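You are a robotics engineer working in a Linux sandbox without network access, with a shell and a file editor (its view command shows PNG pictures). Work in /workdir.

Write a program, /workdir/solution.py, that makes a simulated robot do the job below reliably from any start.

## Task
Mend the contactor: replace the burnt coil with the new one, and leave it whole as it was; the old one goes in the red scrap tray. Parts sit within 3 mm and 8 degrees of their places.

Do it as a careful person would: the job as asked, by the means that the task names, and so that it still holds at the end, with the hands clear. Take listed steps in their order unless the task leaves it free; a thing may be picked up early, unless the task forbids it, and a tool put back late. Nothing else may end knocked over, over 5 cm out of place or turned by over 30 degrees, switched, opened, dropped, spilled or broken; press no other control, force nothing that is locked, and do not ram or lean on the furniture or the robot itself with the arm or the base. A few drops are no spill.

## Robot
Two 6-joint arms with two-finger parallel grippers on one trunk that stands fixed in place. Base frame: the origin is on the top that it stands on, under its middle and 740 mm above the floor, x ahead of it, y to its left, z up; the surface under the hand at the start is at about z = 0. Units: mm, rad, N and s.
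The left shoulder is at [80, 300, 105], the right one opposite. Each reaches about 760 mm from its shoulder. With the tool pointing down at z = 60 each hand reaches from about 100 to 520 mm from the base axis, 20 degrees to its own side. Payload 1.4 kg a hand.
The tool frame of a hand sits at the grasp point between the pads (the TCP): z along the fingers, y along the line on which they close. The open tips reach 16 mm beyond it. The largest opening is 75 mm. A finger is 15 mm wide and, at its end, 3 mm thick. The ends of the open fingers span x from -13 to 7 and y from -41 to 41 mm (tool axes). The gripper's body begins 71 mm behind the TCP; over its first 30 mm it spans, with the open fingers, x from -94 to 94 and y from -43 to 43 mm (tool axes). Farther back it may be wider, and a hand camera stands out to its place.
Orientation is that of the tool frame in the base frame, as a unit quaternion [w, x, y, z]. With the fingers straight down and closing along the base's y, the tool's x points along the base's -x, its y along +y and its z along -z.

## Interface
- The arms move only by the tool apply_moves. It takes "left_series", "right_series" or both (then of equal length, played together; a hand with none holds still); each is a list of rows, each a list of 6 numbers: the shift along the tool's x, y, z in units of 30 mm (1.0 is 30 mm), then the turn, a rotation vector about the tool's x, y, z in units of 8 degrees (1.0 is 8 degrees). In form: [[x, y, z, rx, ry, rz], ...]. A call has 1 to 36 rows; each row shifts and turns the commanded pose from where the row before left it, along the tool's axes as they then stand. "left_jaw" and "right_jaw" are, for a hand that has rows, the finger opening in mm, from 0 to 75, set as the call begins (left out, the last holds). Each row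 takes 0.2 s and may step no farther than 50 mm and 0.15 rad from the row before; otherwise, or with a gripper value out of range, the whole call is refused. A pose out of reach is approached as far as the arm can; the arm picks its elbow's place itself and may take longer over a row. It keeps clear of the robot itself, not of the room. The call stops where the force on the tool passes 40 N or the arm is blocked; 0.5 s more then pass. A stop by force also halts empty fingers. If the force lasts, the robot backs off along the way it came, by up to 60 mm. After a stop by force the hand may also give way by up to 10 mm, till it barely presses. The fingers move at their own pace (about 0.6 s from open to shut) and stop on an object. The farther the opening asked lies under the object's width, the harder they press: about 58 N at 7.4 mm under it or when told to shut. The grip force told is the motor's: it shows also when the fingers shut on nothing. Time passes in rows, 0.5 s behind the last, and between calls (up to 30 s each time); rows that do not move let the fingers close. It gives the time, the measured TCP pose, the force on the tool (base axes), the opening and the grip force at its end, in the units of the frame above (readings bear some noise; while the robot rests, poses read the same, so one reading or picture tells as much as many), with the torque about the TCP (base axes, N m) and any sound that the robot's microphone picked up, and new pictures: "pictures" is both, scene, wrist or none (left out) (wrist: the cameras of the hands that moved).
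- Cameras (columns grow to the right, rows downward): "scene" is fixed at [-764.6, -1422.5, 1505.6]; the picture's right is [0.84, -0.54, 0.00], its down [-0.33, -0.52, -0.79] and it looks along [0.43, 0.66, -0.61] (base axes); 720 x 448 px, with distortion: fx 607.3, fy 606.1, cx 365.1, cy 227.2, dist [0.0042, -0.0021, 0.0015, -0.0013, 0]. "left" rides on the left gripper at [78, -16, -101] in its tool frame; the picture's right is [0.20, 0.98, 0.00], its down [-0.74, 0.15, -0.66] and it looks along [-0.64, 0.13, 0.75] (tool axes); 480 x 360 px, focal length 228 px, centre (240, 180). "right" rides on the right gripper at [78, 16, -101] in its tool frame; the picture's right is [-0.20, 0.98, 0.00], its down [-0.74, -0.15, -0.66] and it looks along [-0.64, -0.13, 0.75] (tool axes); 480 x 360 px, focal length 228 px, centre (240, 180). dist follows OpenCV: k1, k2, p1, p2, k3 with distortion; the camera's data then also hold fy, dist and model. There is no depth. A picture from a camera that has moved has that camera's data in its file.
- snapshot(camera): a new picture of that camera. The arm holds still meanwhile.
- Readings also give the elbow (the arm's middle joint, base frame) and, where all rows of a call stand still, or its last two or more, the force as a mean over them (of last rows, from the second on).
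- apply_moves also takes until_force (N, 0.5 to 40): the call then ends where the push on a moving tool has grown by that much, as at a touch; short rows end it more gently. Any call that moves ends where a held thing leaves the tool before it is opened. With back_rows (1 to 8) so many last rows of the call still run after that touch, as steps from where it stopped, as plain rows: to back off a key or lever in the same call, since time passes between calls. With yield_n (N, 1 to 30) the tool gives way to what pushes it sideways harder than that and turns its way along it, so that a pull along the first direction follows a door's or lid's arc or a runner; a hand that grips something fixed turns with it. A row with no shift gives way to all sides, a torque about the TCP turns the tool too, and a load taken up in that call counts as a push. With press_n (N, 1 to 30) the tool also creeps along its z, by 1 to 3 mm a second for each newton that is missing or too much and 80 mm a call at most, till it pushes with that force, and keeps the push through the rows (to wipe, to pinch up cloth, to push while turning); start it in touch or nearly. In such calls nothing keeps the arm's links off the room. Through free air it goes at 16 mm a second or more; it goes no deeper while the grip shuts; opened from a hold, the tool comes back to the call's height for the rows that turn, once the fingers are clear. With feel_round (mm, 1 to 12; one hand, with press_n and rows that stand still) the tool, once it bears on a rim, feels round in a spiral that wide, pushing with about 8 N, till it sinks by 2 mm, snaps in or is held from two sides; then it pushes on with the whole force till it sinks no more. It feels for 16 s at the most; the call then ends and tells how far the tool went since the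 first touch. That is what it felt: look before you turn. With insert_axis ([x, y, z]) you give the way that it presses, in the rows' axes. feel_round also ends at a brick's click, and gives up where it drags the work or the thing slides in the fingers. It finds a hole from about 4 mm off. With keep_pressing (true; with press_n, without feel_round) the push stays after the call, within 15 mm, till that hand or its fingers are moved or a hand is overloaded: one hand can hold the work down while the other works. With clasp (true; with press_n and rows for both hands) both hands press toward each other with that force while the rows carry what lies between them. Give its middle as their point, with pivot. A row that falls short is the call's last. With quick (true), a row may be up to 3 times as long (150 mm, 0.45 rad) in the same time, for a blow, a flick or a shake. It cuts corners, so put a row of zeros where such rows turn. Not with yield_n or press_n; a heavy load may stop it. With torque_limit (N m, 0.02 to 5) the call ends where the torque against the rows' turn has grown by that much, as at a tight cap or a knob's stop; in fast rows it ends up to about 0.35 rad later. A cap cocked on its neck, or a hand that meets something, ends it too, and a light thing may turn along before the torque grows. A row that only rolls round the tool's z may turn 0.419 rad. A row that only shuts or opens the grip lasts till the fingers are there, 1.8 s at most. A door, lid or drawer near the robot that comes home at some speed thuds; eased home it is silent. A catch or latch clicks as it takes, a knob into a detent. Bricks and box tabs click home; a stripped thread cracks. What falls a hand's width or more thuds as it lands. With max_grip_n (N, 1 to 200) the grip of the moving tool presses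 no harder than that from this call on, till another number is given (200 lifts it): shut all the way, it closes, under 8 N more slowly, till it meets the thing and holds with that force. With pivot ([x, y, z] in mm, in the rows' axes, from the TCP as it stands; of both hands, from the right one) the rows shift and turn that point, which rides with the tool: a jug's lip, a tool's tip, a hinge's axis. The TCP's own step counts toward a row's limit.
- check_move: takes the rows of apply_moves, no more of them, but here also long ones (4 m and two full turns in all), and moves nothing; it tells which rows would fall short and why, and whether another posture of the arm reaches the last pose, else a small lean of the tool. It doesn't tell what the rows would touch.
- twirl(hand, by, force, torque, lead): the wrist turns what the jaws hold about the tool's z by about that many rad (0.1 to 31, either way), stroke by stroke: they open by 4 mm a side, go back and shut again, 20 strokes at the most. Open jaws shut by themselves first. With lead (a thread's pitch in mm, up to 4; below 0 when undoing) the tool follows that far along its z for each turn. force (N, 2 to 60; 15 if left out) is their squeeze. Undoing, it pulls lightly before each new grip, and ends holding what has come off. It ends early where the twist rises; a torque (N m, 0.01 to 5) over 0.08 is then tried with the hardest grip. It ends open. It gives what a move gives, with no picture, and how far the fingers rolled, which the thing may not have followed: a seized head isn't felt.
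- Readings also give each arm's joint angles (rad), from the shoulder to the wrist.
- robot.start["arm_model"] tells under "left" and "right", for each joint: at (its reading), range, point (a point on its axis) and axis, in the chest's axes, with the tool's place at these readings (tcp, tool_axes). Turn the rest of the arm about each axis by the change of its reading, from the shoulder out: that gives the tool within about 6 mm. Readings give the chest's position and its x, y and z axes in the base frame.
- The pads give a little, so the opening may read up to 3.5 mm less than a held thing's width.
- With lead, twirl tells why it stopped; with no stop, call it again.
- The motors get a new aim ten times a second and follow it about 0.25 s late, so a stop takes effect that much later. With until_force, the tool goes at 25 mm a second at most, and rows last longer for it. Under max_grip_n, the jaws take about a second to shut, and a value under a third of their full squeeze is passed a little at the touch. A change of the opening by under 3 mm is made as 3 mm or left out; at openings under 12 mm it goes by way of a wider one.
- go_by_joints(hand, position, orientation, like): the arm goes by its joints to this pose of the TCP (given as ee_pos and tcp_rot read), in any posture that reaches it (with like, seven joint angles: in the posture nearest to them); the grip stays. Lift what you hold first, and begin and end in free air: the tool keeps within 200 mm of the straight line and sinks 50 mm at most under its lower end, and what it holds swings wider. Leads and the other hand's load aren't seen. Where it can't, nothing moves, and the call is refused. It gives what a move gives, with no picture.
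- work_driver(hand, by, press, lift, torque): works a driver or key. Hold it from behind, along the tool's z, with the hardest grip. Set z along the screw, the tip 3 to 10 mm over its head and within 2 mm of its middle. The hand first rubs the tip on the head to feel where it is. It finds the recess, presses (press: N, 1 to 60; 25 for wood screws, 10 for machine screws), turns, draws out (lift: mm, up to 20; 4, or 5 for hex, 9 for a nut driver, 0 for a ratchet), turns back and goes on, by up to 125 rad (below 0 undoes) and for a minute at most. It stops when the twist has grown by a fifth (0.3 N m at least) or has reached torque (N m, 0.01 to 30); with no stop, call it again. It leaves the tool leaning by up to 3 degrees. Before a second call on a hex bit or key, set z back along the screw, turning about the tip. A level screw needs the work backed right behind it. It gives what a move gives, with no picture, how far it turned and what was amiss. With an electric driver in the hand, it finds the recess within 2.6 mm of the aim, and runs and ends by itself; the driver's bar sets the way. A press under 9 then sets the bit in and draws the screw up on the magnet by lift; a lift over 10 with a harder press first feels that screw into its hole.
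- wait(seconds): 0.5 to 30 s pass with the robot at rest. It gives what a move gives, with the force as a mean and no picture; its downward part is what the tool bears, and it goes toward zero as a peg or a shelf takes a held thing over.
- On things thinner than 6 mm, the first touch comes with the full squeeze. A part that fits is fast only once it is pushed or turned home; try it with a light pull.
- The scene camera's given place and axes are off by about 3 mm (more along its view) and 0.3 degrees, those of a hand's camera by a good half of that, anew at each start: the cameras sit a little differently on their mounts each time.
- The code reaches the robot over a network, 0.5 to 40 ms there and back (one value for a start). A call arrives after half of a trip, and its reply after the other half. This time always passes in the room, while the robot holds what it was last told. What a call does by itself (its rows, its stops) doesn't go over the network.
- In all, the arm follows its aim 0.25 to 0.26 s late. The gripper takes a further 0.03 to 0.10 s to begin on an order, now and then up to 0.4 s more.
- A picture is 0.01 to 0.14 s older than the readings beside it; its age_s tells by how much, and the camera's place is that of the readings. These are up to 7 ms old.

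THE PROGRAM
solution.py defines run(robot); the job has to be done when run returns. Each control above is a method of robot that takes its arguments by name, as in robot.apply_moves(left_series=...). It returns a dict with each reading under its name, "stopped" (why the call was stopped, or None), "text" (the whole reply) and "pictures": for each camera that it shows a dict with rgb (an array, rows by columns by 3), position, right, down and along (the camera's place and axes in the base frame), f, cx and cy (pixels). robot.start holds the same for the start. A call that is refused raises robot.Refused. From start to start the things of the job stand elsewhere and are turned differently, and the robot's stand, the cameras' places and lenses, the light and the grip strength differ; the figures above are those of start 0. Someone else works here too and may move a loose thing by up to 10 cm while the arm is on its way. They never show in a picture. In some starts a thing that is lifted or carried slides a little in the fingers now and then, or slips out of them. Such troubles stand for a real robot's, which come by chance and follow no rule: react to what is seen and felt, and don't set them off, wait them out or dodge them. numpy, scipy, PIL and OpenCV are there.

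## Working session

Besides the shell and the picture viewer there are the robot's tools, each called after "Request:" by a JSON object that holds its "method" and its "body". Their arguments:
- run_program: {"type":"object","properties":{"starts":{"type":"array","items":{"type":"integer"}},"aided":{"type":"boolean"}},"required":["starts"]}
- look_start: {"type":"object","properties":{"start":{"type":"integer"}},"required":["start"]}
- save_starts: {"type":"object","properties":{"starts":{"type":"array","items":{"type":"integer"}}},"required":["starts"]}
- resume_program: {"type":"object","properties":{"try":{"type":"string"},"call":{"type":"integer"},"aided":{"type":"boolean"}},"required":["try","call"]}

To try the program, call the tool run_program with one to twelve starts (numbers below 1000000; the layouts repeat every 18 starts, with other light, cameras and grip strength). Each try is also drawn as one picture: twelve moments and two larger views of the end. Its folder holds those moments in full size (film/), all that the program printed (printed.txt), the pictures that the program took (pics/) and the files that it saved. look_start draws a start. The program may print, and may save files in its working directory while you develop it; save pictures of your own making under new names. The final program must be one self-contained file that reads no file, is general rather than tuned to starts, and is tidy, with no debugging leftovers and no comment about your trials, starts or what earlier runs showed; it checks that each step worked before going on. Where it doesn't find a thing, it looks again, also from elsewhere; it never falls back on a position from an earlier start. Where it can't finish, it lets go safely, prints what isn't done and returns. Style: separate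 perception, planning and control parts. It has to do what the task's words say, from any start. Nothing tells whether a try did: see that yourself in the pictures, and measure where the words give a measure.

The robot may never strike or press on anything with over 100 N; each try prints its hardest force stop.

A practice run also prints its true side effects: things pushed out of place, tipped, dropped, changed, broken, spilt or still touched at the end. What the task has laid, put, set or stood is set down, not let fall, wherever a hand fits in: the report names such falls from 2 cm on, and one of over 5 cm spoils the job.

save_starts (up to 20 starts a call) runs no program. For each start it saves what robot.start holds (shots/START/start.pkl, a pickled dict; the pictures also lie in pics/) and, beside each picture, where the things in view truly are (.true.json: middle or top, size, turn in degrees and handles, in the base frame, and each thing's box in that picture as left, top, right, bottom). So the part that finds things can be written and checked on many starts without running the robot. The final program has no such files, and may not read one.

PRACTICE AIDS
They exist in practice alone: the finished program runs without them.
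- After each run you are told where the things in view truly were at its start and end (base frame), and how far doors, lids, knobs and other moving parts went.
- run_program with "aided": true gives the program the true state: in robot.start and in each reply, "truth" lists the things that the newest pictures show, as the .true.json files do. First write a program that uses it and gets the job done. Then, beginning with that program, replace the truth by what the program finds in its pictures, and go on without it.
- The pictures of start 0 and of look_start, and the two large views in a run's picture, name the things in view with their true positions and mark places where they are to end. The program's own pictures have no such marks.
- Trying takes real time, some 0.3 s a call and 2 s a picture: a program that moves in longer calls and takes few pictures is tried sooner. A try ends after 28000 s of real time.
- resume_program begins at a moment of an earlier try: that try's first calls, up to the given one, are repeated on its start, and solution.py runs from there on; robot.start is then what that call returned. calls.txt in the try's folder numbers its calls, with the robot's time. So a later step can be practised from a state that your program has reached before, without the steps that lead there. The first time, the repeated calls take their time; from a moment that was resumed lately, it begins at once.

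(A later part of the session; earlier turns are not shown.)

View /workdir/runs/028_start80/film.png

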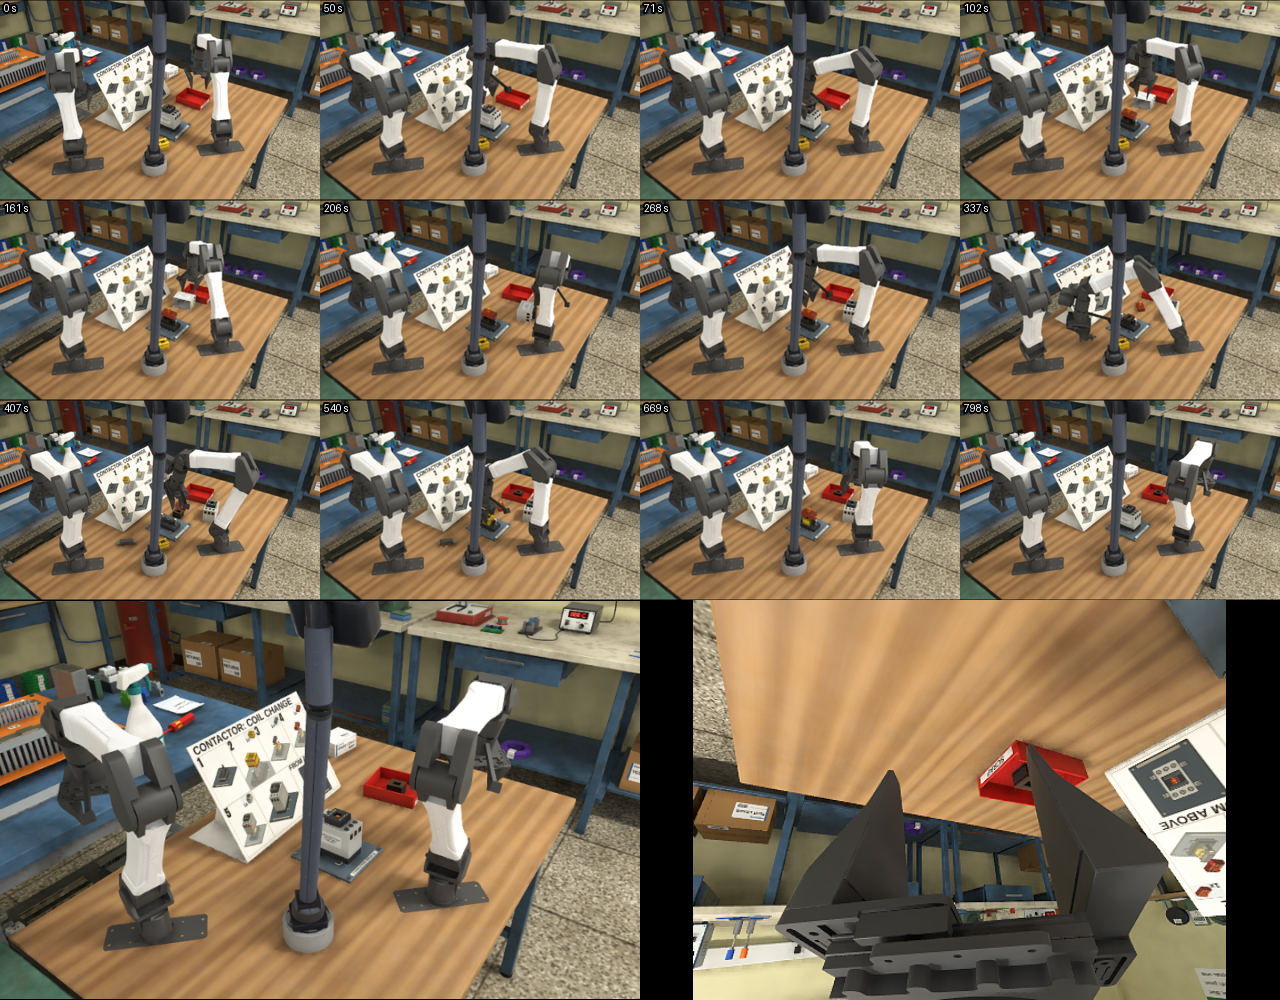

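```bash
cd /workdir/dev; grep -h "TROUBLE\|INJECT\|> bring\|> hunt" ../runs/028_start76/log.txt | sed -E 's/ +/ /g; s/ t ?[0-9.]+\]/]/; s/TROUBLE Trouble//' | tr '\n' ';' | cut -c1-5000; echo; ./lg 028_start80 183 212 170 | grep -v "> \(rise\|feel\|feas\)" | head -60
```

```text
[ 5] > bring cover bench;[ 50] > bring contact carrier bench;[ 76] > bring armature bench;[ 91] INJECT drop armature [229.42 -22.76 96.49] yaw 32.5 tilt 1.5;[ 93] ('the armature slipped out of the fingers');[ 96] > hunt armature;[104] > bring armature bench;[134] > bring armature bench;[165] > bring burnt coil scrap tray;[193] > bring new coil contactor;[208] ('the new coil slipped out of the fingers');[211] > hunt new coil;[220] > bring new coil bench;[251] > bring new coil contactor;[265] ('the new coil slipped out of the fingers');[268] > hunt new coil;[277] > bring new coil contactor;[291] ('the new coil slipped out of the fingers');[294] > hunt new coil;[303] > bring new coil contactor;[316] ('the new coil slipped out of the fingers');[319] > hunt new coil;[328] > bring new coil bench;[347] ('the new coil slipped out of the fingers');[353] > hunt new coil;[361] > bring new coil bench;[387] > bring new coil contactor;[424] > bring armature contactor;[440] ('the armature slipped out of the fingers');[443] > hunt armature;[451] > bring armature bench;[475] > bring armature bench;[507] > bring armature contactor;[542] > bring contact carrier contactor;[575] ('the contact carrier does not show where it should');[577] > hunt contact carrier;[584] > bring contact carrier bench;[615] ('the armature does not show where it should');[618] > hunt armature;[626] > bring armature bench;[665] > bring armature contactor;[695] > bring contact carrier contactor;[725] > bring cover contactor;[747] INJECT drop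 cover [327.82 128.68 71.82] yaw -16.1 tilt 9.9;[749] ('the cover slipped out of the fingers');[752] > hunt cover;[766] > bring cover contactor;[1248] ('the seat of the cover does not show');[1271] > bring cover bench;[1309] > bring cover contactor;[1491] ('the seat of the cover does not show');[1515] > bring cover bench;[1550] > bring cover contactor;[1785] ('the seat of the cover does not show');[1809] > bring cover bench;[1845] > bring cover contactor;[2065] ('the seat of the cover does not show');[2086] > bring cover bench;[2127] > bring cover contactor;[2269] ('the seat of the cover does not show');[2278] ('the cover slipped out of the fingers');[2279] ('the cover slipped out of the fingers');

[183] view scene a=True q=0.57 n=162 innov [-0.04 0.06 -0.34] [ 3.49 -0.87 -2.91] True mah 0/66 q0=0.58
[183] locate new coil standing r40 merit 4.9 score 2.24 q 0.62 n 73 [119.04 -53.41 0.05] yaw 13.6 tilt 0.1 up [-0. -0. 1.] ERR [-1.6 1.8 0.1] yaw -0.5 1.5s
[183] locate new coil standing r129 merit 4.8 score 2.23 q 0.62 n 72 [119.04 -53.3 0.14] yaw 13.5 tilt 0.1 up [-0. -0. 1.] ERR [-1.5 1.8 0.2] yaw -0.5 1.8s
[183] locate cover standing r40 merit 5.6 score 5.33 q 0.76 n 62 [ 303.57 -329.68 0.96] yaw -28.8 tilt 0.1 up [ 0. -0. 1.] ERR [-2.3 -1.1 1. ] yaw 1.1 2.4s
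[183] locate cover standing r129 merit 5.6 score 4.78 q 0.76 n 63 [ 303.32 -328.9 1.25] yaw -28.8 tilt 0.1 up [ 0. -0. 1.] ERR [-1.9 -0.3 1.3] yaw 1.2 2.7s
[183] locate contact carrier standing r40 merit 5.0 score 2.60 q 0.65 n 53 [ 411.12 -196.19 0.12] yaw -178.7 tilt 0.0 up [-0. 0. 1.] ERR [-0.6 -0.7 -0.6] yaw -0.7 1.6s
[183] locate contact carrier standing r129 merit 5.1 score 2.64 q 0.68 n 50 [ 410.81 -195.85 0.32] yaw 2.7 tilt 0.1 up [ 0. -0. 1.] ERR [-0.6 -0.2 -0.4] yaw 0.6 1.4s
[183] locate burnt coil fallen r232 merit 6.1 score 6.20 q 0.70 n 195 [ 341.09 -170.32 29.28] yaw 138.7 tilt 0.1 up [-0. 0. -1.] ERR [-0.9 -1.7 -0.8] yaw -0.4 13.1s
[183] > bring burnt coil scrap tray
[183] > take burnt coil scrap tray
[183] > approach burnt coil scrap tray
[183] > choose burnt coil scrap tray
[183] transfers ['burnt coil', 'scrap tray'] 4 plans 5.8s
[183] plan cost 12.8 right w46 grip-tilt 168 scrap tray target [ 511.57 -323.86 30.39] yaw -37.0 tilt 0.6
[183] plan cost 13.0 right w46 grip-tilt 168 scrap tray target [ 511.57 -323.86 30.39] yaw 143.0 tilt 0.6
[185] move right 4r d=[0. 0. 0.] {'right_jaw': 64.0} -> [ 218.2 -141. 140.2] F[ 0.5 -0.2 0.4] w64.2 g0.1 
[186] move right 14r d=[-104.02 -9.06 105.5 ] -> [ 334.9 -178.3 70.2] F[ 0.2 -0.1 0.6] w64.2 g0.0 
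[187] view right a=True q=0.68 n=266 innov [-0.84 0.27 -0.42] [-0.46 -0.14 -2.61] True mah 3/121 q0=0.71
[187] locate burnt coil fallen r33 merit 6.5 score 5.94 q 0.74 n 321 [ 340.13 -168.67 29.94] yaw -40.4 tilt 1.1 up [ 0.01 -0.02 -1. ] ERR [ 0. 0. -0.1] yaw 0.6 6.8s
[189] move right 4r d=[ 2.97 1.81 -2.75] -> [ 332.7 -175.6 69.1] F[-1.5 -0.5 0.1] w64.2 g0.0 
[190] move right 6r d=[ 1.96 -1.41 10.6 ] -> [ 333.2 -175.2 59.8] F[ 0.8 -0.4 0.2] w64.2 g0.1 
[191] move right 6r d=[ 1.53 -0.64 10.29] -> [ 333.8 -176.5 50.6] F[0.1 0.3 0.9] w64.2 g0.0 
[192] view right a=True q=0.68 n=370 innov [-0.63 -0.07 0.13] [-0.4 1.21 -0.96] True mah 7/122 q0=0.70
[192] refine burnt coil q 0.61 n 185 rel [ 0.31 -0.5 -0.07] [-0.41 -0.17 -0.02] ERR [ 0.1 -0.2 -0. ] yaw 0.6
[193] move right 4r d=[ 0.73 3.24 -4.92] -> [ 333. -175.7 50.7] F[-0.1 0.1 -0.7] w64.2 g0.1 
[194] move right 7r d=[ 3.86 -2.26 18.53] -> [ 333.5 -175.5 36.2] F[0.7 0.4 0.9] w64.2 g0.1 
[195] move right 6r d=[ 3.41 0.36 11.69] -> [ 333.3 -175.2 23.8] F[ 0.2 -0.4 1.2] w64.2 g0.1 
[196] view right a=True q=0.70 n=444 innov [-0.19 0.1 0.08] [-0.74 0.56 -0.55] True mah 2/126 q0=0.70
[196] refine burnt coil q 0.53 n 200 rel [-0.06 -0.13 -0.48] [ 0.41 0.13 -0.32] ERR [ 0.2 -0.1 0.4] yaw 0.9
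[196] > grasp burnt coil
[197] move right 4r d=[ 0. -0. 0.] {'right_jaw': 36.0} -> [ 332.9 -175.5 23.3] F[-0.2 -0.8 -0.2] w45.1 g47.4 
[198] move right 6r d=[ -8.19 4.49 -38.92] -> [ 332.2 -175. 51.2] F[ 0. -1.3 -2.6] w45.1 g46.7 
[199] view right a=True q=0.71 n=386 innov [-0.1 -0.22 0.02] [0.32 0.58 0.78] True mah 2/130 q0=0.72
[199] held burnt coil True q 0.60 n 172 change [0.14 0.13 0.08] [0.01 0.31 0.21] rel [ 10.67 -105.97 57.59] [-131.29 122.87 -0.55] ERR [-0.5 0.1 -0.5] yaw 0.8
[199] > put_down scrap tray right
[199] > carry right
[200] move right 21r d=[-230.95 -6.9 18.18] -> [ 501.9 -325.6 89. ] F[-4. 0.9 -0.7] w45.1 g47.5 
[201] view right a=False q=0.00 n=0 innov [0. 0. 0.] [0. 0. 0.] None
[201] held burnt coil True q 0.53 n 171 change [-0.05 0. -0.01] [ 0.21 -0.15 -0.25] rel [ 16.37 -337.67 95.11] [ 134.19 -119.5 0.28] ERR [-7.7 -2.6 -1. ] yaw 0.6
[201] > check_tray right
[201] locate scrap tray standing r25 merit 5.8 score 1.24 q 0.86 n 249 [ 508.42 -324.58 -2.13] yaw 52.7 tilt 1.0 up [-0.01 -0.02 1. ] ERR [-7.4 -2.6 -2.1] yaw -0.4 1.5s
[201] locate scrap tray standing r159 merit 5.8 score 1.24 q 0.86 n 249 [ 508.42 -324.59 -2.13] yaw 52.7 tilt 1.0 up [-0.01 -0.02 1. ] ERR [-7.4 -2.6 -2.1] yaw -0.4 1.7s
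[201] > set_down
[202] move right 7r d=[ 6.37 -0.24 13.64] -> [ 499.9 -324.7 69.2] F[ 2.9 0.6 -0.8] w45.1 g47.4 
[203] move right 7r d=[ 4.16 -0.05 16.87] -> [ 499. -325.1 51.6] F[ 1.8 0.6 -1.1] w45.1 g47.3 
[204] move right 6r d=[ 3.15 0.74 13.92] -> [ 498.4 -324.9 36.1] F[ 1.2 -0.4 -0.6] w45.1 g47.1 
[205] move right 6r d=[1.6 0.66 9.9 ] -> [ 499.5 -325.3 27.4] F[ 2.1 0.5 -0.9] w45.1 g47.7 
[206] move right 4r d=[0.87 0.08 3.9 ] -> [ 499.1 -325.2 26.1] F[ 1.7 -0.5 1.8] w45.1 g47.4 
[207] move right 4r d=[0.87 0.08 3.9 ] -> [ 499. -325.2 25.9] F[ 3.4 -0.1 4.1] w45.1 g47.2 
[207] > release
[208] move right 4r d=[-2.2 -1.33 -4.11] -> [ 499.1 -325.7 26. ] F[ 1.3 -0.4 1.4] w45.1 g47.6 
[209] move right 4r d=[ 0. 0. -0.] {'right_jaw': 64.0} -> [ 499.1 -325.7 26. ] F[ 1. -0.8 0.4] w64.2 g0.0 
[210] move right 8r d=[-16. -1.54 -61.85] -> [ 500.8 -326. 91.1] F[-1.3 0.5 -1. ] w64.2 g0.1 
[211] view right a=False q=0.00 n=0 innov [0. 0. 0.] [0. 0. 0.] None
[211] locate burnt coil fallen r33 merit 4.4 score 1.49 q 0.58 n 162 [ 507.22 -327.19 31.51] yaw -37.9 tilt 0.9 up [-0.01 0.01 -1. ] 4.2s
[211] > bring new coil contactor
[211] > take new coil contactor
[211] > approach new coil contactor
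[211] > choose new coil contactor
[211] transfers ['new coil', 'contactor'] 15 plans 0.2s
```

```bash
cd /workdir/dev; ./lg 028_start76 752 850 175 | grep -v "> \(rise\|feel\|feas\|carry\|take\|appro\|choose\|set_down\)" | grep -v "locate \(new\|scrap\|burnt\)" | head -130
```

```text
[752] move right 5r d=[-7.5 1.8 0.92] -> [ 210.1 -397.2 186.3] F[-1. -0.3 -1.1] w54.2 g0.1 
[752] > hunt cover
[752] > look_round 0
[753] move left 16r d=[ 169.49 268.94 -102.8 ] -> [225.2 409. 195.1] F[ 1.2 -0.9 0.8] w47.7 g0.0 
[755] move right 24r d=[-445.55 273.28 199.23] -> [346.4 59.3 149.1] F[-2.3 -2.1 -1.8] w54.2 g0.0 
[756] view right a=False q=0.00 n=0 innov [0. 0. 0.] [0. 0. 0.] None
[757] move right 24r d=[ 474.45 -225.05 -216.23] -> [ 208.1 -401.9 187.2] F[ 1.8 -0.7 1.4] w54.2 g0.0 
[759] move left 15r d=[-110.05 -271.65 84.2 ] -> [318.5 125.8 157.9] F[-0.3 1. -1.7] w47.7 g0.1 
[760] view left a=True q=0.80 n=147 innov [ 0.47 -0.14 0.02] [-1.45 1.37 -0.24] True mah 0/168 q0=0.81
[761] view scene a=True q=0.60 n=190 innov [ 0.11 0.07 -0.4 ] [ 1.82 -2.83 -2.22] True mah 1/84 q0=0.63
[761] locate cover fallen r260 merit 6.4 score 4.01 q 0.69 n 688 [306.36 119.03 -1.15] yaw 144.3 tilt 0.5 up [ 0.01 -0. 1. ] ERR [ 1.6 3. -1.1] yaw 0.3 11.3s
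[761] locate carton fallen r69 merit 4.5 score 2.28 q 0.39 n 476 [317.33 123.19 1. ] yaw -35.7 tilt 0.8 up [-0.01 -0.01 1. ] 3.3s
[761] transfers ['contact carrier', 'bench'] 8 plans 0.3s
[761] plan cost 4.7 right w36 grip-tilt 15 bench target [ 311.57 -245.29 0. ] yaw 0.0 tilt 0.0
[761] plan cost 4.9 right w36 grip-tilt 15 bench target [191.57 54.71 0. ] yaw 150.0 tilt 0.0
[762] move left 15r d=[113.25 269.94 -80.69] -> [224.7 408. 193.1] F[ 1.8 -0.2 1.1] w47.7 g0.0 
[764] move right 15r d=[-37.93 295.31 53.47] -> [ 254. -107.9 154.7] F[0.4 0. 0.4] w54.2 g0.0 
[765] view right a=True q=0.79 n=267 innov [-0.07 0.46 0.11] [-0.72 0.79 -0.43] True mah 1/162 q0=0.79
[765] sits contact carrier True q 0.75 n 330 rel [ 1.32 0.54 -0.97] [-0.04 -0.13 0. ] ERR [ 0.3 0.6 -1.7] yaw 0.0
[766] > bring cover contactor
[766] transfers ['cover', 'contactor'] 1 plans 0.1s
[766] plan cost 9.8 left w58 grip-tilt 40 contactor target [251.57 -95.29 26. ] yaw 2.0 tilt 0.0
[767] move right 15r d=[ 40.83 -294.42 -53.6 ] -> [ 209.1 -403.1 187.6] F[2.1 0.5 1.8] w54.2 g0.0 
[769] move left 4r d=[ 0. 0. -0.] {'left_jaw': 75.0} -> [222.9 407.1 192. ] F[1.2 0.5 1. ] w74.8 g0.2 
[770] move left 16r d=[-157.84 -270.57 128.69] -> [308.7 102.9 137.6] F[0.8 0. 1.7] w74.8 g0.0 
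[771] view left a=True q=0.72 n=287 innov [-0.2 -0.02 -0.15] [ 2.19 -4.01 -2.12] True mah 4/143 q0=0.75
[771] locate cover fallen r62 merit 6.7 score 4.71 q 0.73 n 976 [304.51 117.14 -0.32] yaw -35.5 tilt 0.3 up [ 0. -0. 1.] ERR [-0.7 1.7 -0.3] yaw 0.5 8.6s
[773] move left 4r d=[-4.05 -3. -2.81] -> [308.9 100.6 138.3] F[ 1.3 -0.5 0.3] w74.8 g0.1 
[774] move left 8r d=[14.09 0.84 15.52] -> [308.8 99.6 124. ] F[0.3 0.4 1.3] w74.8 g0.1 
[775] move left 7r d=[10.02 -0.81 10.86] -> [308.5 99.4 107.8] F[ 0.1 -0.3 1.3] w74.8 g0.2 
[776] move left 7r d=[10.66 -0.47 11.34] -> [308.8 98.9 93.6] F[-0.6 0.7 1.1] w74.8 g0.0 
[777] move left 6r d=[ 9.87 -0.11 10.57] -> [310.1 98.6 77.8] F[-0.2 0.7 2.3] w74.8 g0.1 
[778] move left 6r d=[ 8.59 -0.18 8.99] -> [309.2 98.8 65.6] F[-0.4 -0.3 0.5] w74.8 g0.1 
[779] view left a=True q=0.71 n=304 innov [-0.26 0.04 -0.01] [ 0.83 -2.51 -0.15] True mah 1/129 q0=0.72
[779] refine cover q 0.52 n 534 rel [-0.98 0.73 0.25] [ 0.12 -0.24 0.29] ERR [-1.2 2.9 -0. ] yaw 0.7
[779] > grasp cover
[780] move left 4r d=[0. 0. 0.] {'left_jaw': 48.0} -> [309.6 99.3 65.3] F[-0.1 -0.3 1.2] w57.8 g55.8 
[781] move left 7r d=[-32.02 0.68 -28.77] -> [303.3 104.1 88.5] F[ 0.3 0.4 -3.4] w57.8 g56.2 
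[782] move left 5r d=[-6.94 0.97 -0.63] -> [306.7 104.2 92.5] F[ 0.3 -0.6 -3.6] w57.8 g56.2 
[783] move left 5r d=[ 0.22 -2.46 2.24] -> [306.7 101.9 94. ] F[-1.1 1.2 -3.2] w57.8 g55.9 
[784] view left a=True q=0.68 n=341 innov [-0.29 -0.09 0.03] [ 1.03 -2.16 -0.24] True mah 1/116 q0=0.69
[784] held cover True q 0.54 n 520 change [0.3 0.08 0.1 ] [ 0.1 0.31 -0.22] rel [ 57.23 216.15 27.97] [ 0.45 0.32 -37.29] ERR [-1.6 2.8 0. ] yaw 0.7
[784] > fit_in left
[784] > peek 101 left
[786] move left 18r d=[ -35.65 -148.94 -75.46] -> [237.9 -40.1 186.1] F[ 0.5 0.5 -2.6] w57.8 g55.4 
[787] view left a=False q=0.00 n=0 innov [0. 0. 0.] [0. 0. 0.] None
[787] held cover True q 0.66 n 521 change [0.01 0.02 0.07] [-0.01 0.05 -0.01] rel [ -2.38 77.47 125.84] [-0.14 0.52 -0.61] ERR [1. 3.6 3.9] yaw 0.4
[788] move left 9r d=[ 3.45 -77.15 5.28] -> [ 237.1 -115.6 184.5] F[ 0.5 2.3 -3.4] w57.8 g55.7 
[788] > line_up 98 2.5 left
[789] view left a=False q=0.23 n=27 innov [0. 0. 0.] [0. 0. 0.] None
[789] held cover True q 0.62 n 520 change [ 0.02 0.05 -0.08] [ 0.01 -0.04 -0.04] rel [ -1.03 1.7 125.83] [-0.03 0.41 -0.47] ERR [2.3 2.7 5.9] yaw 0.5
[789] > sink 47 left
[790] move left 7r d=[8.78 3.85 9.38] -> [ 237.3 -116.7 167.5] F[ 0.7 -2.7 -0.8] w57.8 g56.1 
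[791] move left 7r d=[10.86 -0.36 11.43] -> [ 236.8 -117.9 149.9] F[ 1.1 -2.4 -1.2] w57.8 g56.1 
[792] move left 6r d=[6.74 0.66 9.39] -> [ 237.3 -118.1 138.2] F[-0.1 -2.5 -0.6] w57.8 g56.2 
[793] move left 5r d=[2.96 1.59 7.68] -> [ 239.2 -117.6 130.5] F[ 0.6 -3.6 -0.2] w57.8 g56.0 
[793] > line_up 47 0.9 left
[794] view left a=True q=0.87 n=96 innov [-1.15 0.5 0.56] [3.38 3.2 6.44] True mah 7/224 q0=0.90
[794] held cover True q 0.57 n 521 change [-0.01 -0.03 -0.01] [-0.25 -0.04 0.14] rel [-1.68 -1.5 65.63] [ 0.58 0.28 -0.26] ERR [0.5 1.1 0.7] yaw -0.3
[795] move left 5r d=[-5.57 1.71 -6.42] -> [ 240.2 -115.9 136.5] F[ 0.5 -1.5 -2.4] w57.8 g55.7 
[796] view left a=True q=0.85 n=85 innov [-0.15 0.33 0.15] [-0.35 0.57 -0.26] True mah 1/203 q0=0.87
[796] held cover True q 0.55 n 521 change [ 0.01 -0.02 -0.02] [-0. -0.01 0.01] rel [-0.26 -0.38 71.45] [ 0.25 -0.36 -0.21] ERR [0.5 0.4 0.5] yaw -0.2
[796] > sink 19 left
[797] move left 7r d=[12.32 -0.37 13.08] -> [ 240.8 -115.8 124.9] F[ 0.3 -2.1 -1.1] w57.8 g56.3 
[798] move left 7r d=[13.27 0.53 13.06] -> [ 240.2 -115.8 107.9] F[ 0.3 -2.4 -1.7] w57.8 g55.7 
[798] > line_up 19 0.9 left
[799] view left a=True q=0.84 n=136 innov [-0.54 0.38 0.07] [ 0.37 0.38 -0.32] True mah 2/200 q0=0.86
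[799] held cover True q 0.57 n 521 change [-0.02 0.01 -0.05] [-0.12 -0.07 0.04] rel [-1.27 0.28 43.64] [ 0.15 -0.09 -0.2 ] ERR [-0.3 0.2 0.7] yaw -0.2
[800] move left 4r d=[-3.66 -1.06 -0.83] -> [ 240.1 -116.2 108.1] F[ 0.6 1.4 -3.2] w57.8 g56.1 
[801] view left a=True q=0.85 n=136 innov [-0.34 0.26 -0.08] [-0.52 0.27 -0.24] True mah 2/205 q0=0.87
[801] held cover True q 0.56 n 520 change [ 0.01 -0.01 -0.04] [-0.05 -0.05 0.03] rel [-1.21 -0.36 43.7 ] [ 0.11 -0.26 0.01] ERR [-0.4 0.6 0.7] yaw 0.0
[802] move left 4r d=[ 0.61 -0.02 -0.22] -> [ 240. -116.2 108.6] F[-0.2 -0.1 -1.2] w57.8 g56.1 
[803] view left a=True q=0.84 n=133 innov [-0.26 0.29 -0.13] [-0.24 0.31 -0.09] True mah 1/203 q0=0.87
[803] held cover True q 0.55 n 520 change [-0.01 0. 0.01] [-0.03 0. 0.01] rel [-0.48 -0.22 44.14] [ 0.18 -0.6 0.06] ERR [-0.9 -0.4 1.2] yaw 0.1
[803] > sink 0 left
[804] move left 7r d=[10.94 1.84 10.7 ] -> [ 239.9 -115.5 99.3] F[ 0.1 -1.9 -0.4] w57.8 g55.5 
[805] move left 6r d=[6.82 0.5 8.75] -> [ 240.6 -115.8 91.7] F[-1.3 1.5 0.1] w57.8 g55.6 
[806] move left 4r d=[2.66 0.25 2.97] -> [ 240.5 -116.1 91.6] F[-0.3 1.6 0.2] w57.8 g55.6 
[807] move left 4r d=[2.66 0.25 2.97] -> [ 240.7 -116.3 91.5] F[0.2 0.4 1.5] w57.8 g55.7 
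[808] view left a=True q=0.85 n=163 innov [-0.34 0.25 0.25] [ 1.45 0.84 -1.42] True mah 6/205 q0=0.87
[808] held cover True q 0.58 n 521 change [ 0.01 -0.01 0.14] [0.01 0.09 0.04] rel [-0.9 -0.34 28.24] [ 0.12 -0.37 0.03] ERR [-1.2 -0.4 1.3] yaw 0.0
[808] > snap left
[809] move left 4r d=[2.58 0.45 3.03] -> [ 240.8 -116.1 91.4] F[-1.6 -1.2 5.2] w57.8 g55.8 
[810] move left 4r d=[ 3.28 -0.36 2.48] -> [ 240.4 -116.3 91.1] F[-1.4 0.2 6.9] w57.8 g55.7 
[811] move left 4r d=[3.18 0.34 2.5 ] -> [ 240.3 -116.1 90.8] F[-2.6 0. 8.9] w57.8 g56.0 
[812] move left 4r d=[3.63 0.23 2.11] -> [ 239.8 -116.1 90.7] F[-1.7 0.1 8.4] w57.8 g55.9 
[813] move left 4r d=[3.3 0.28 2.4 ] -> [ 239.6 -116. 90.7] F[-2. -0.9 11.4] w57.8 g55.8 
[814] move left 4r d=[ 3.42 -0.22 2.33] -> [ 239.4 -116. 90.5] F[-2.6 0.7 11.1] w57.8 g56.3 
[815] move left 4r d=[3.62 0.58 2.09] -> [ 239.4 -115.4 90.3] F[-2.4 1.7 13. ] w57.8 g55.8 
[816] move left 4r d=[3.53 1.08 2.12] -> [ 239.6 -115.2 89.8] F[-2. 0.9 14.3] w57.8 g56.5 
[817] move left 4r d=[3.4 0.68 2.28] -> [ 239.5 -115.3 89.4] F[-2.5 2. 15.7] w57.8 g55.9 
[818] move left 4r d=[3.57 1.22 2.08] -> [ 239.6 -114.8 89.3] F[-2.5 2.4 15.6] w57.8 g55.8 
[819] move left 4r d=[3.56 1.42 2.07] -> [ 239.3 -114.8 88.6] F[-3.2 1.5 16.7] w57.8 g56.5 
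[820] move left 4r d=[3.84 0.97 1.86] -> [ 239.1 -114.8 88.3] F[-4.4 1.7 17.9] w57.8 g55.8 
[821] move left 4r d=[4.13 1.06 1.59] -> [ 238.8 -114.8 88.1] F[-2.8 1.9 19.4] w57.8 g55.6 
[822] move left 4r d=[3.68 1.17 1.99] -> [ 238.9 -114.7 87.9] F[-5.9 2.4 21.2] w57.8 g56.4 
[823] move left 4r d=[4.12 1.41 1.57] -> [ 238.6 -114.5 87.7] F[-4. 2.2 20.4] w57.8 g56.3 
[824] move left 4r d=[4.12 1.31 1.58] -> [ 238.5 -114.3 87.6] F[-5.1 2.4 21.3] w57.8 g55.9 
[825] move left 4r d=[4.12 1.41 1.57] -> [ 237.8 -114.3 87.3] F[-5.1 3. 23.7] w57.8 g55.5 
[826] move left 4r d=[4.11 1.71 1.55] -> [ 237.7 -114.1 87.1] F[-6. 2.3 24.9] w57.8 g55.8 
[827] move left 18r d=[-75.2 -19.41 -43.14] -> [ 239.5 -113.1 92.8] F[ 0.1 -1.7 0. ] w57.8 g55.7 
[828] move left 8r d=[-29.9 -4.75 -21.14] -> [ 240.5 -111.5 116.8] F[ 0.2 0.4 -3.4] w57.8 g56.2 
[828] > line_up 19 0.9 left
[829] view left a=True q=0.84 n=119 innov [-0.53 0.38 0.07] [0.59 0.84 1.73] True mah 2/203 q0=0.87
[829] held cover TrueSLID q 0.39 n 493 change [ 0.3 10.52 -1.02] [-2.06 0.19 1.53] rel [-1.47 0.03 52.88] [-3.22 -0.07 -0.68] ERR [-1.5 -0.5 0.8] yaw 0.3
[830] move left 6r d=[ 9.44 0.07 11.99] -> [ 241.6 -115.2 112.5] F[ 0.4 1.4 -2.5] w57.8 g55.8 
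[831] view left a=True q=0.84 n=114 innov [-0.35 0.25 -0.1 ] [-0.19 -0.34 -0.13] True mah 1/191 q0=0.85
[831] held cover True q 0.68 n 504 change [-0. -0.02 -0.01] [-0.05 -0.02 0.01] rel [-0.42 -1.24 49.7 ] [-0.57 0.3 0.07] ERR [-2.2 -0.8 0.7] yaw 0.1
[832] move left 4r d=[3.3 1.47 2.42] -> [ 241.5 -115.3 111. ] F[-0.1 3. -1.9] w57.8 g56.9 
[833] view left a=True q=0.83 n=112 innov [ 0.02 0.18 -0.07] [ 0.2 1.1 -0.67] True mah 3/185 q0=0.84
[833] held cover True q 0.68 n 506 change [-0.01 0.03 -0.02] [-0.02 -0.02 -0.01] rel [-0.33 -0.23 48.41] [ 0.33 0.27 -0.32] ERR [-2.1 -0.5 0.4] yaw -0.3
[833] > sink 0 left
[834] move left 6r d=[12.06 1.57 7.4 ] -> [ 240.7 -116.6 98.7] F[-0.7 -0.5 -1.7] w57.8 g55.8 
[835] move left 6r d=[-2.81 1.77 1.61] -> [ 242.8 -115.2 92.7] F[-1.1 -1. -0.5] w57.8 g56.0 
[836] move left 4r d=[3.19 0.39 2.38] -> [ 242.8 -114.5 93.5] F[-1.8 -2.9 0.9] w57.8 g55.7 
[837] move left 4r d=[3.19 0.39 2.38] -> [ 241.1 -114.4 90.8] F[-2.8 -1.7 1.8] w57.8 g55.9 
[838] view left a=True q=0.84 n=159 innov [-0.13 -0.07 0.14] [ 1.05 1.38 -0.31] True mah 3/191 q0=0.85
[838] held cover True q 0.72 n 506 change [-0.03 0.14 0.02] [-0.08 0.01 -0.03] rel [-1.9 -0.37 28.32] [-0.11 0.17 -0.55] ERR [-2.8 -1.3 1.4] yaw 0.4
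[838] > snap left
[839] move left 4r d=[ 4.09 -0.46 1.31] -> [ 240.6 -114.4 90.5] F[-2.3 0.4 2.3] w57.8 g56.2 
[840] move left 4r d=[3.86 0.59 1.45] -> [ 240. -114.5 90.3] F[-2. -1.7 6.3] w57.8 g55.8 
[841] move left 4r d=[ 3.85 -0.46 1.64] -> [ 239.3 -114.5 90.5] F[-1.5 -0.9 2.8] w57.8 g55.7 
[842] move left 4r d=[ 3.67 -0.06 1.81] -> [ 239.1 -114.5 90.3] F[-2.2 -0.3 7. ] w57.8 g56.0 
[843] move left 4r d=[3.86 0.24 1.51] -> [ 238.7 -114.8 90.4] F[-1.5 -0.5 6. ] w57.8 g56.4 
[844] move left 4r d=[3.66 0.14 1.8 ] -> [ 238.7 -114.8 90.2] F[-3.4 -0.8 9. ] w57.8 g56.3 
[845] move left 4r d=[ 4.24 -0.01 1.05] -> [ 238.3 -114.7 90. ] F[-2.5 0.2 9. ] w57.8 g55.9 
[846] move left 4r d=[3.93 0.49 1.38] -> [ 238.3 -114.4 89.8] F[-3.1 0.3 10.5] w57.8 g55.9 
[847] move left 4r d=[4.11 0.54 1.13] -> [ 238.2 -114.5 89.6] F[-2.4 1.9 10.6] w57.8 g56.3 
[848] move left 4r d=[3.83 1.33 1.37] -> [ 238.1 -114.3 89.4] F[-3.6 1.2 12.3] w57.8 g55.9 
[849] move left 4r d=[4.22 0.98 0.91] -> [ 237.9 -114.3 89. ] F[-2.7 0. 13.5] w57.8 g55.8 
```

```bash
cd /workdir; ls; wc -l src/*.py; cat dev/drops.json; ls -d */028* 2>/dev/null | head -20
```

```text
dev
pics
runs
shots
solution.py
src
start0
   518 src/1_geometry.py
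   872 src/2_perception.py
   442 src/3_planning.py
   242 src/4_control.py
   438 src/5_job.py
  2512 total
{"seed":3,"count":2,"p":[0.2,0.2,0.2,0.2,0.2]}
runs/028_start72
runs/028_start73
runs/028_start74
runs/028_start75
runs/028_start76
runs/028_start78
runs/028_start80
runs/028_start81
runs/028_start83
runs/028_start84
runs/028_start86
runs/028_start87
```

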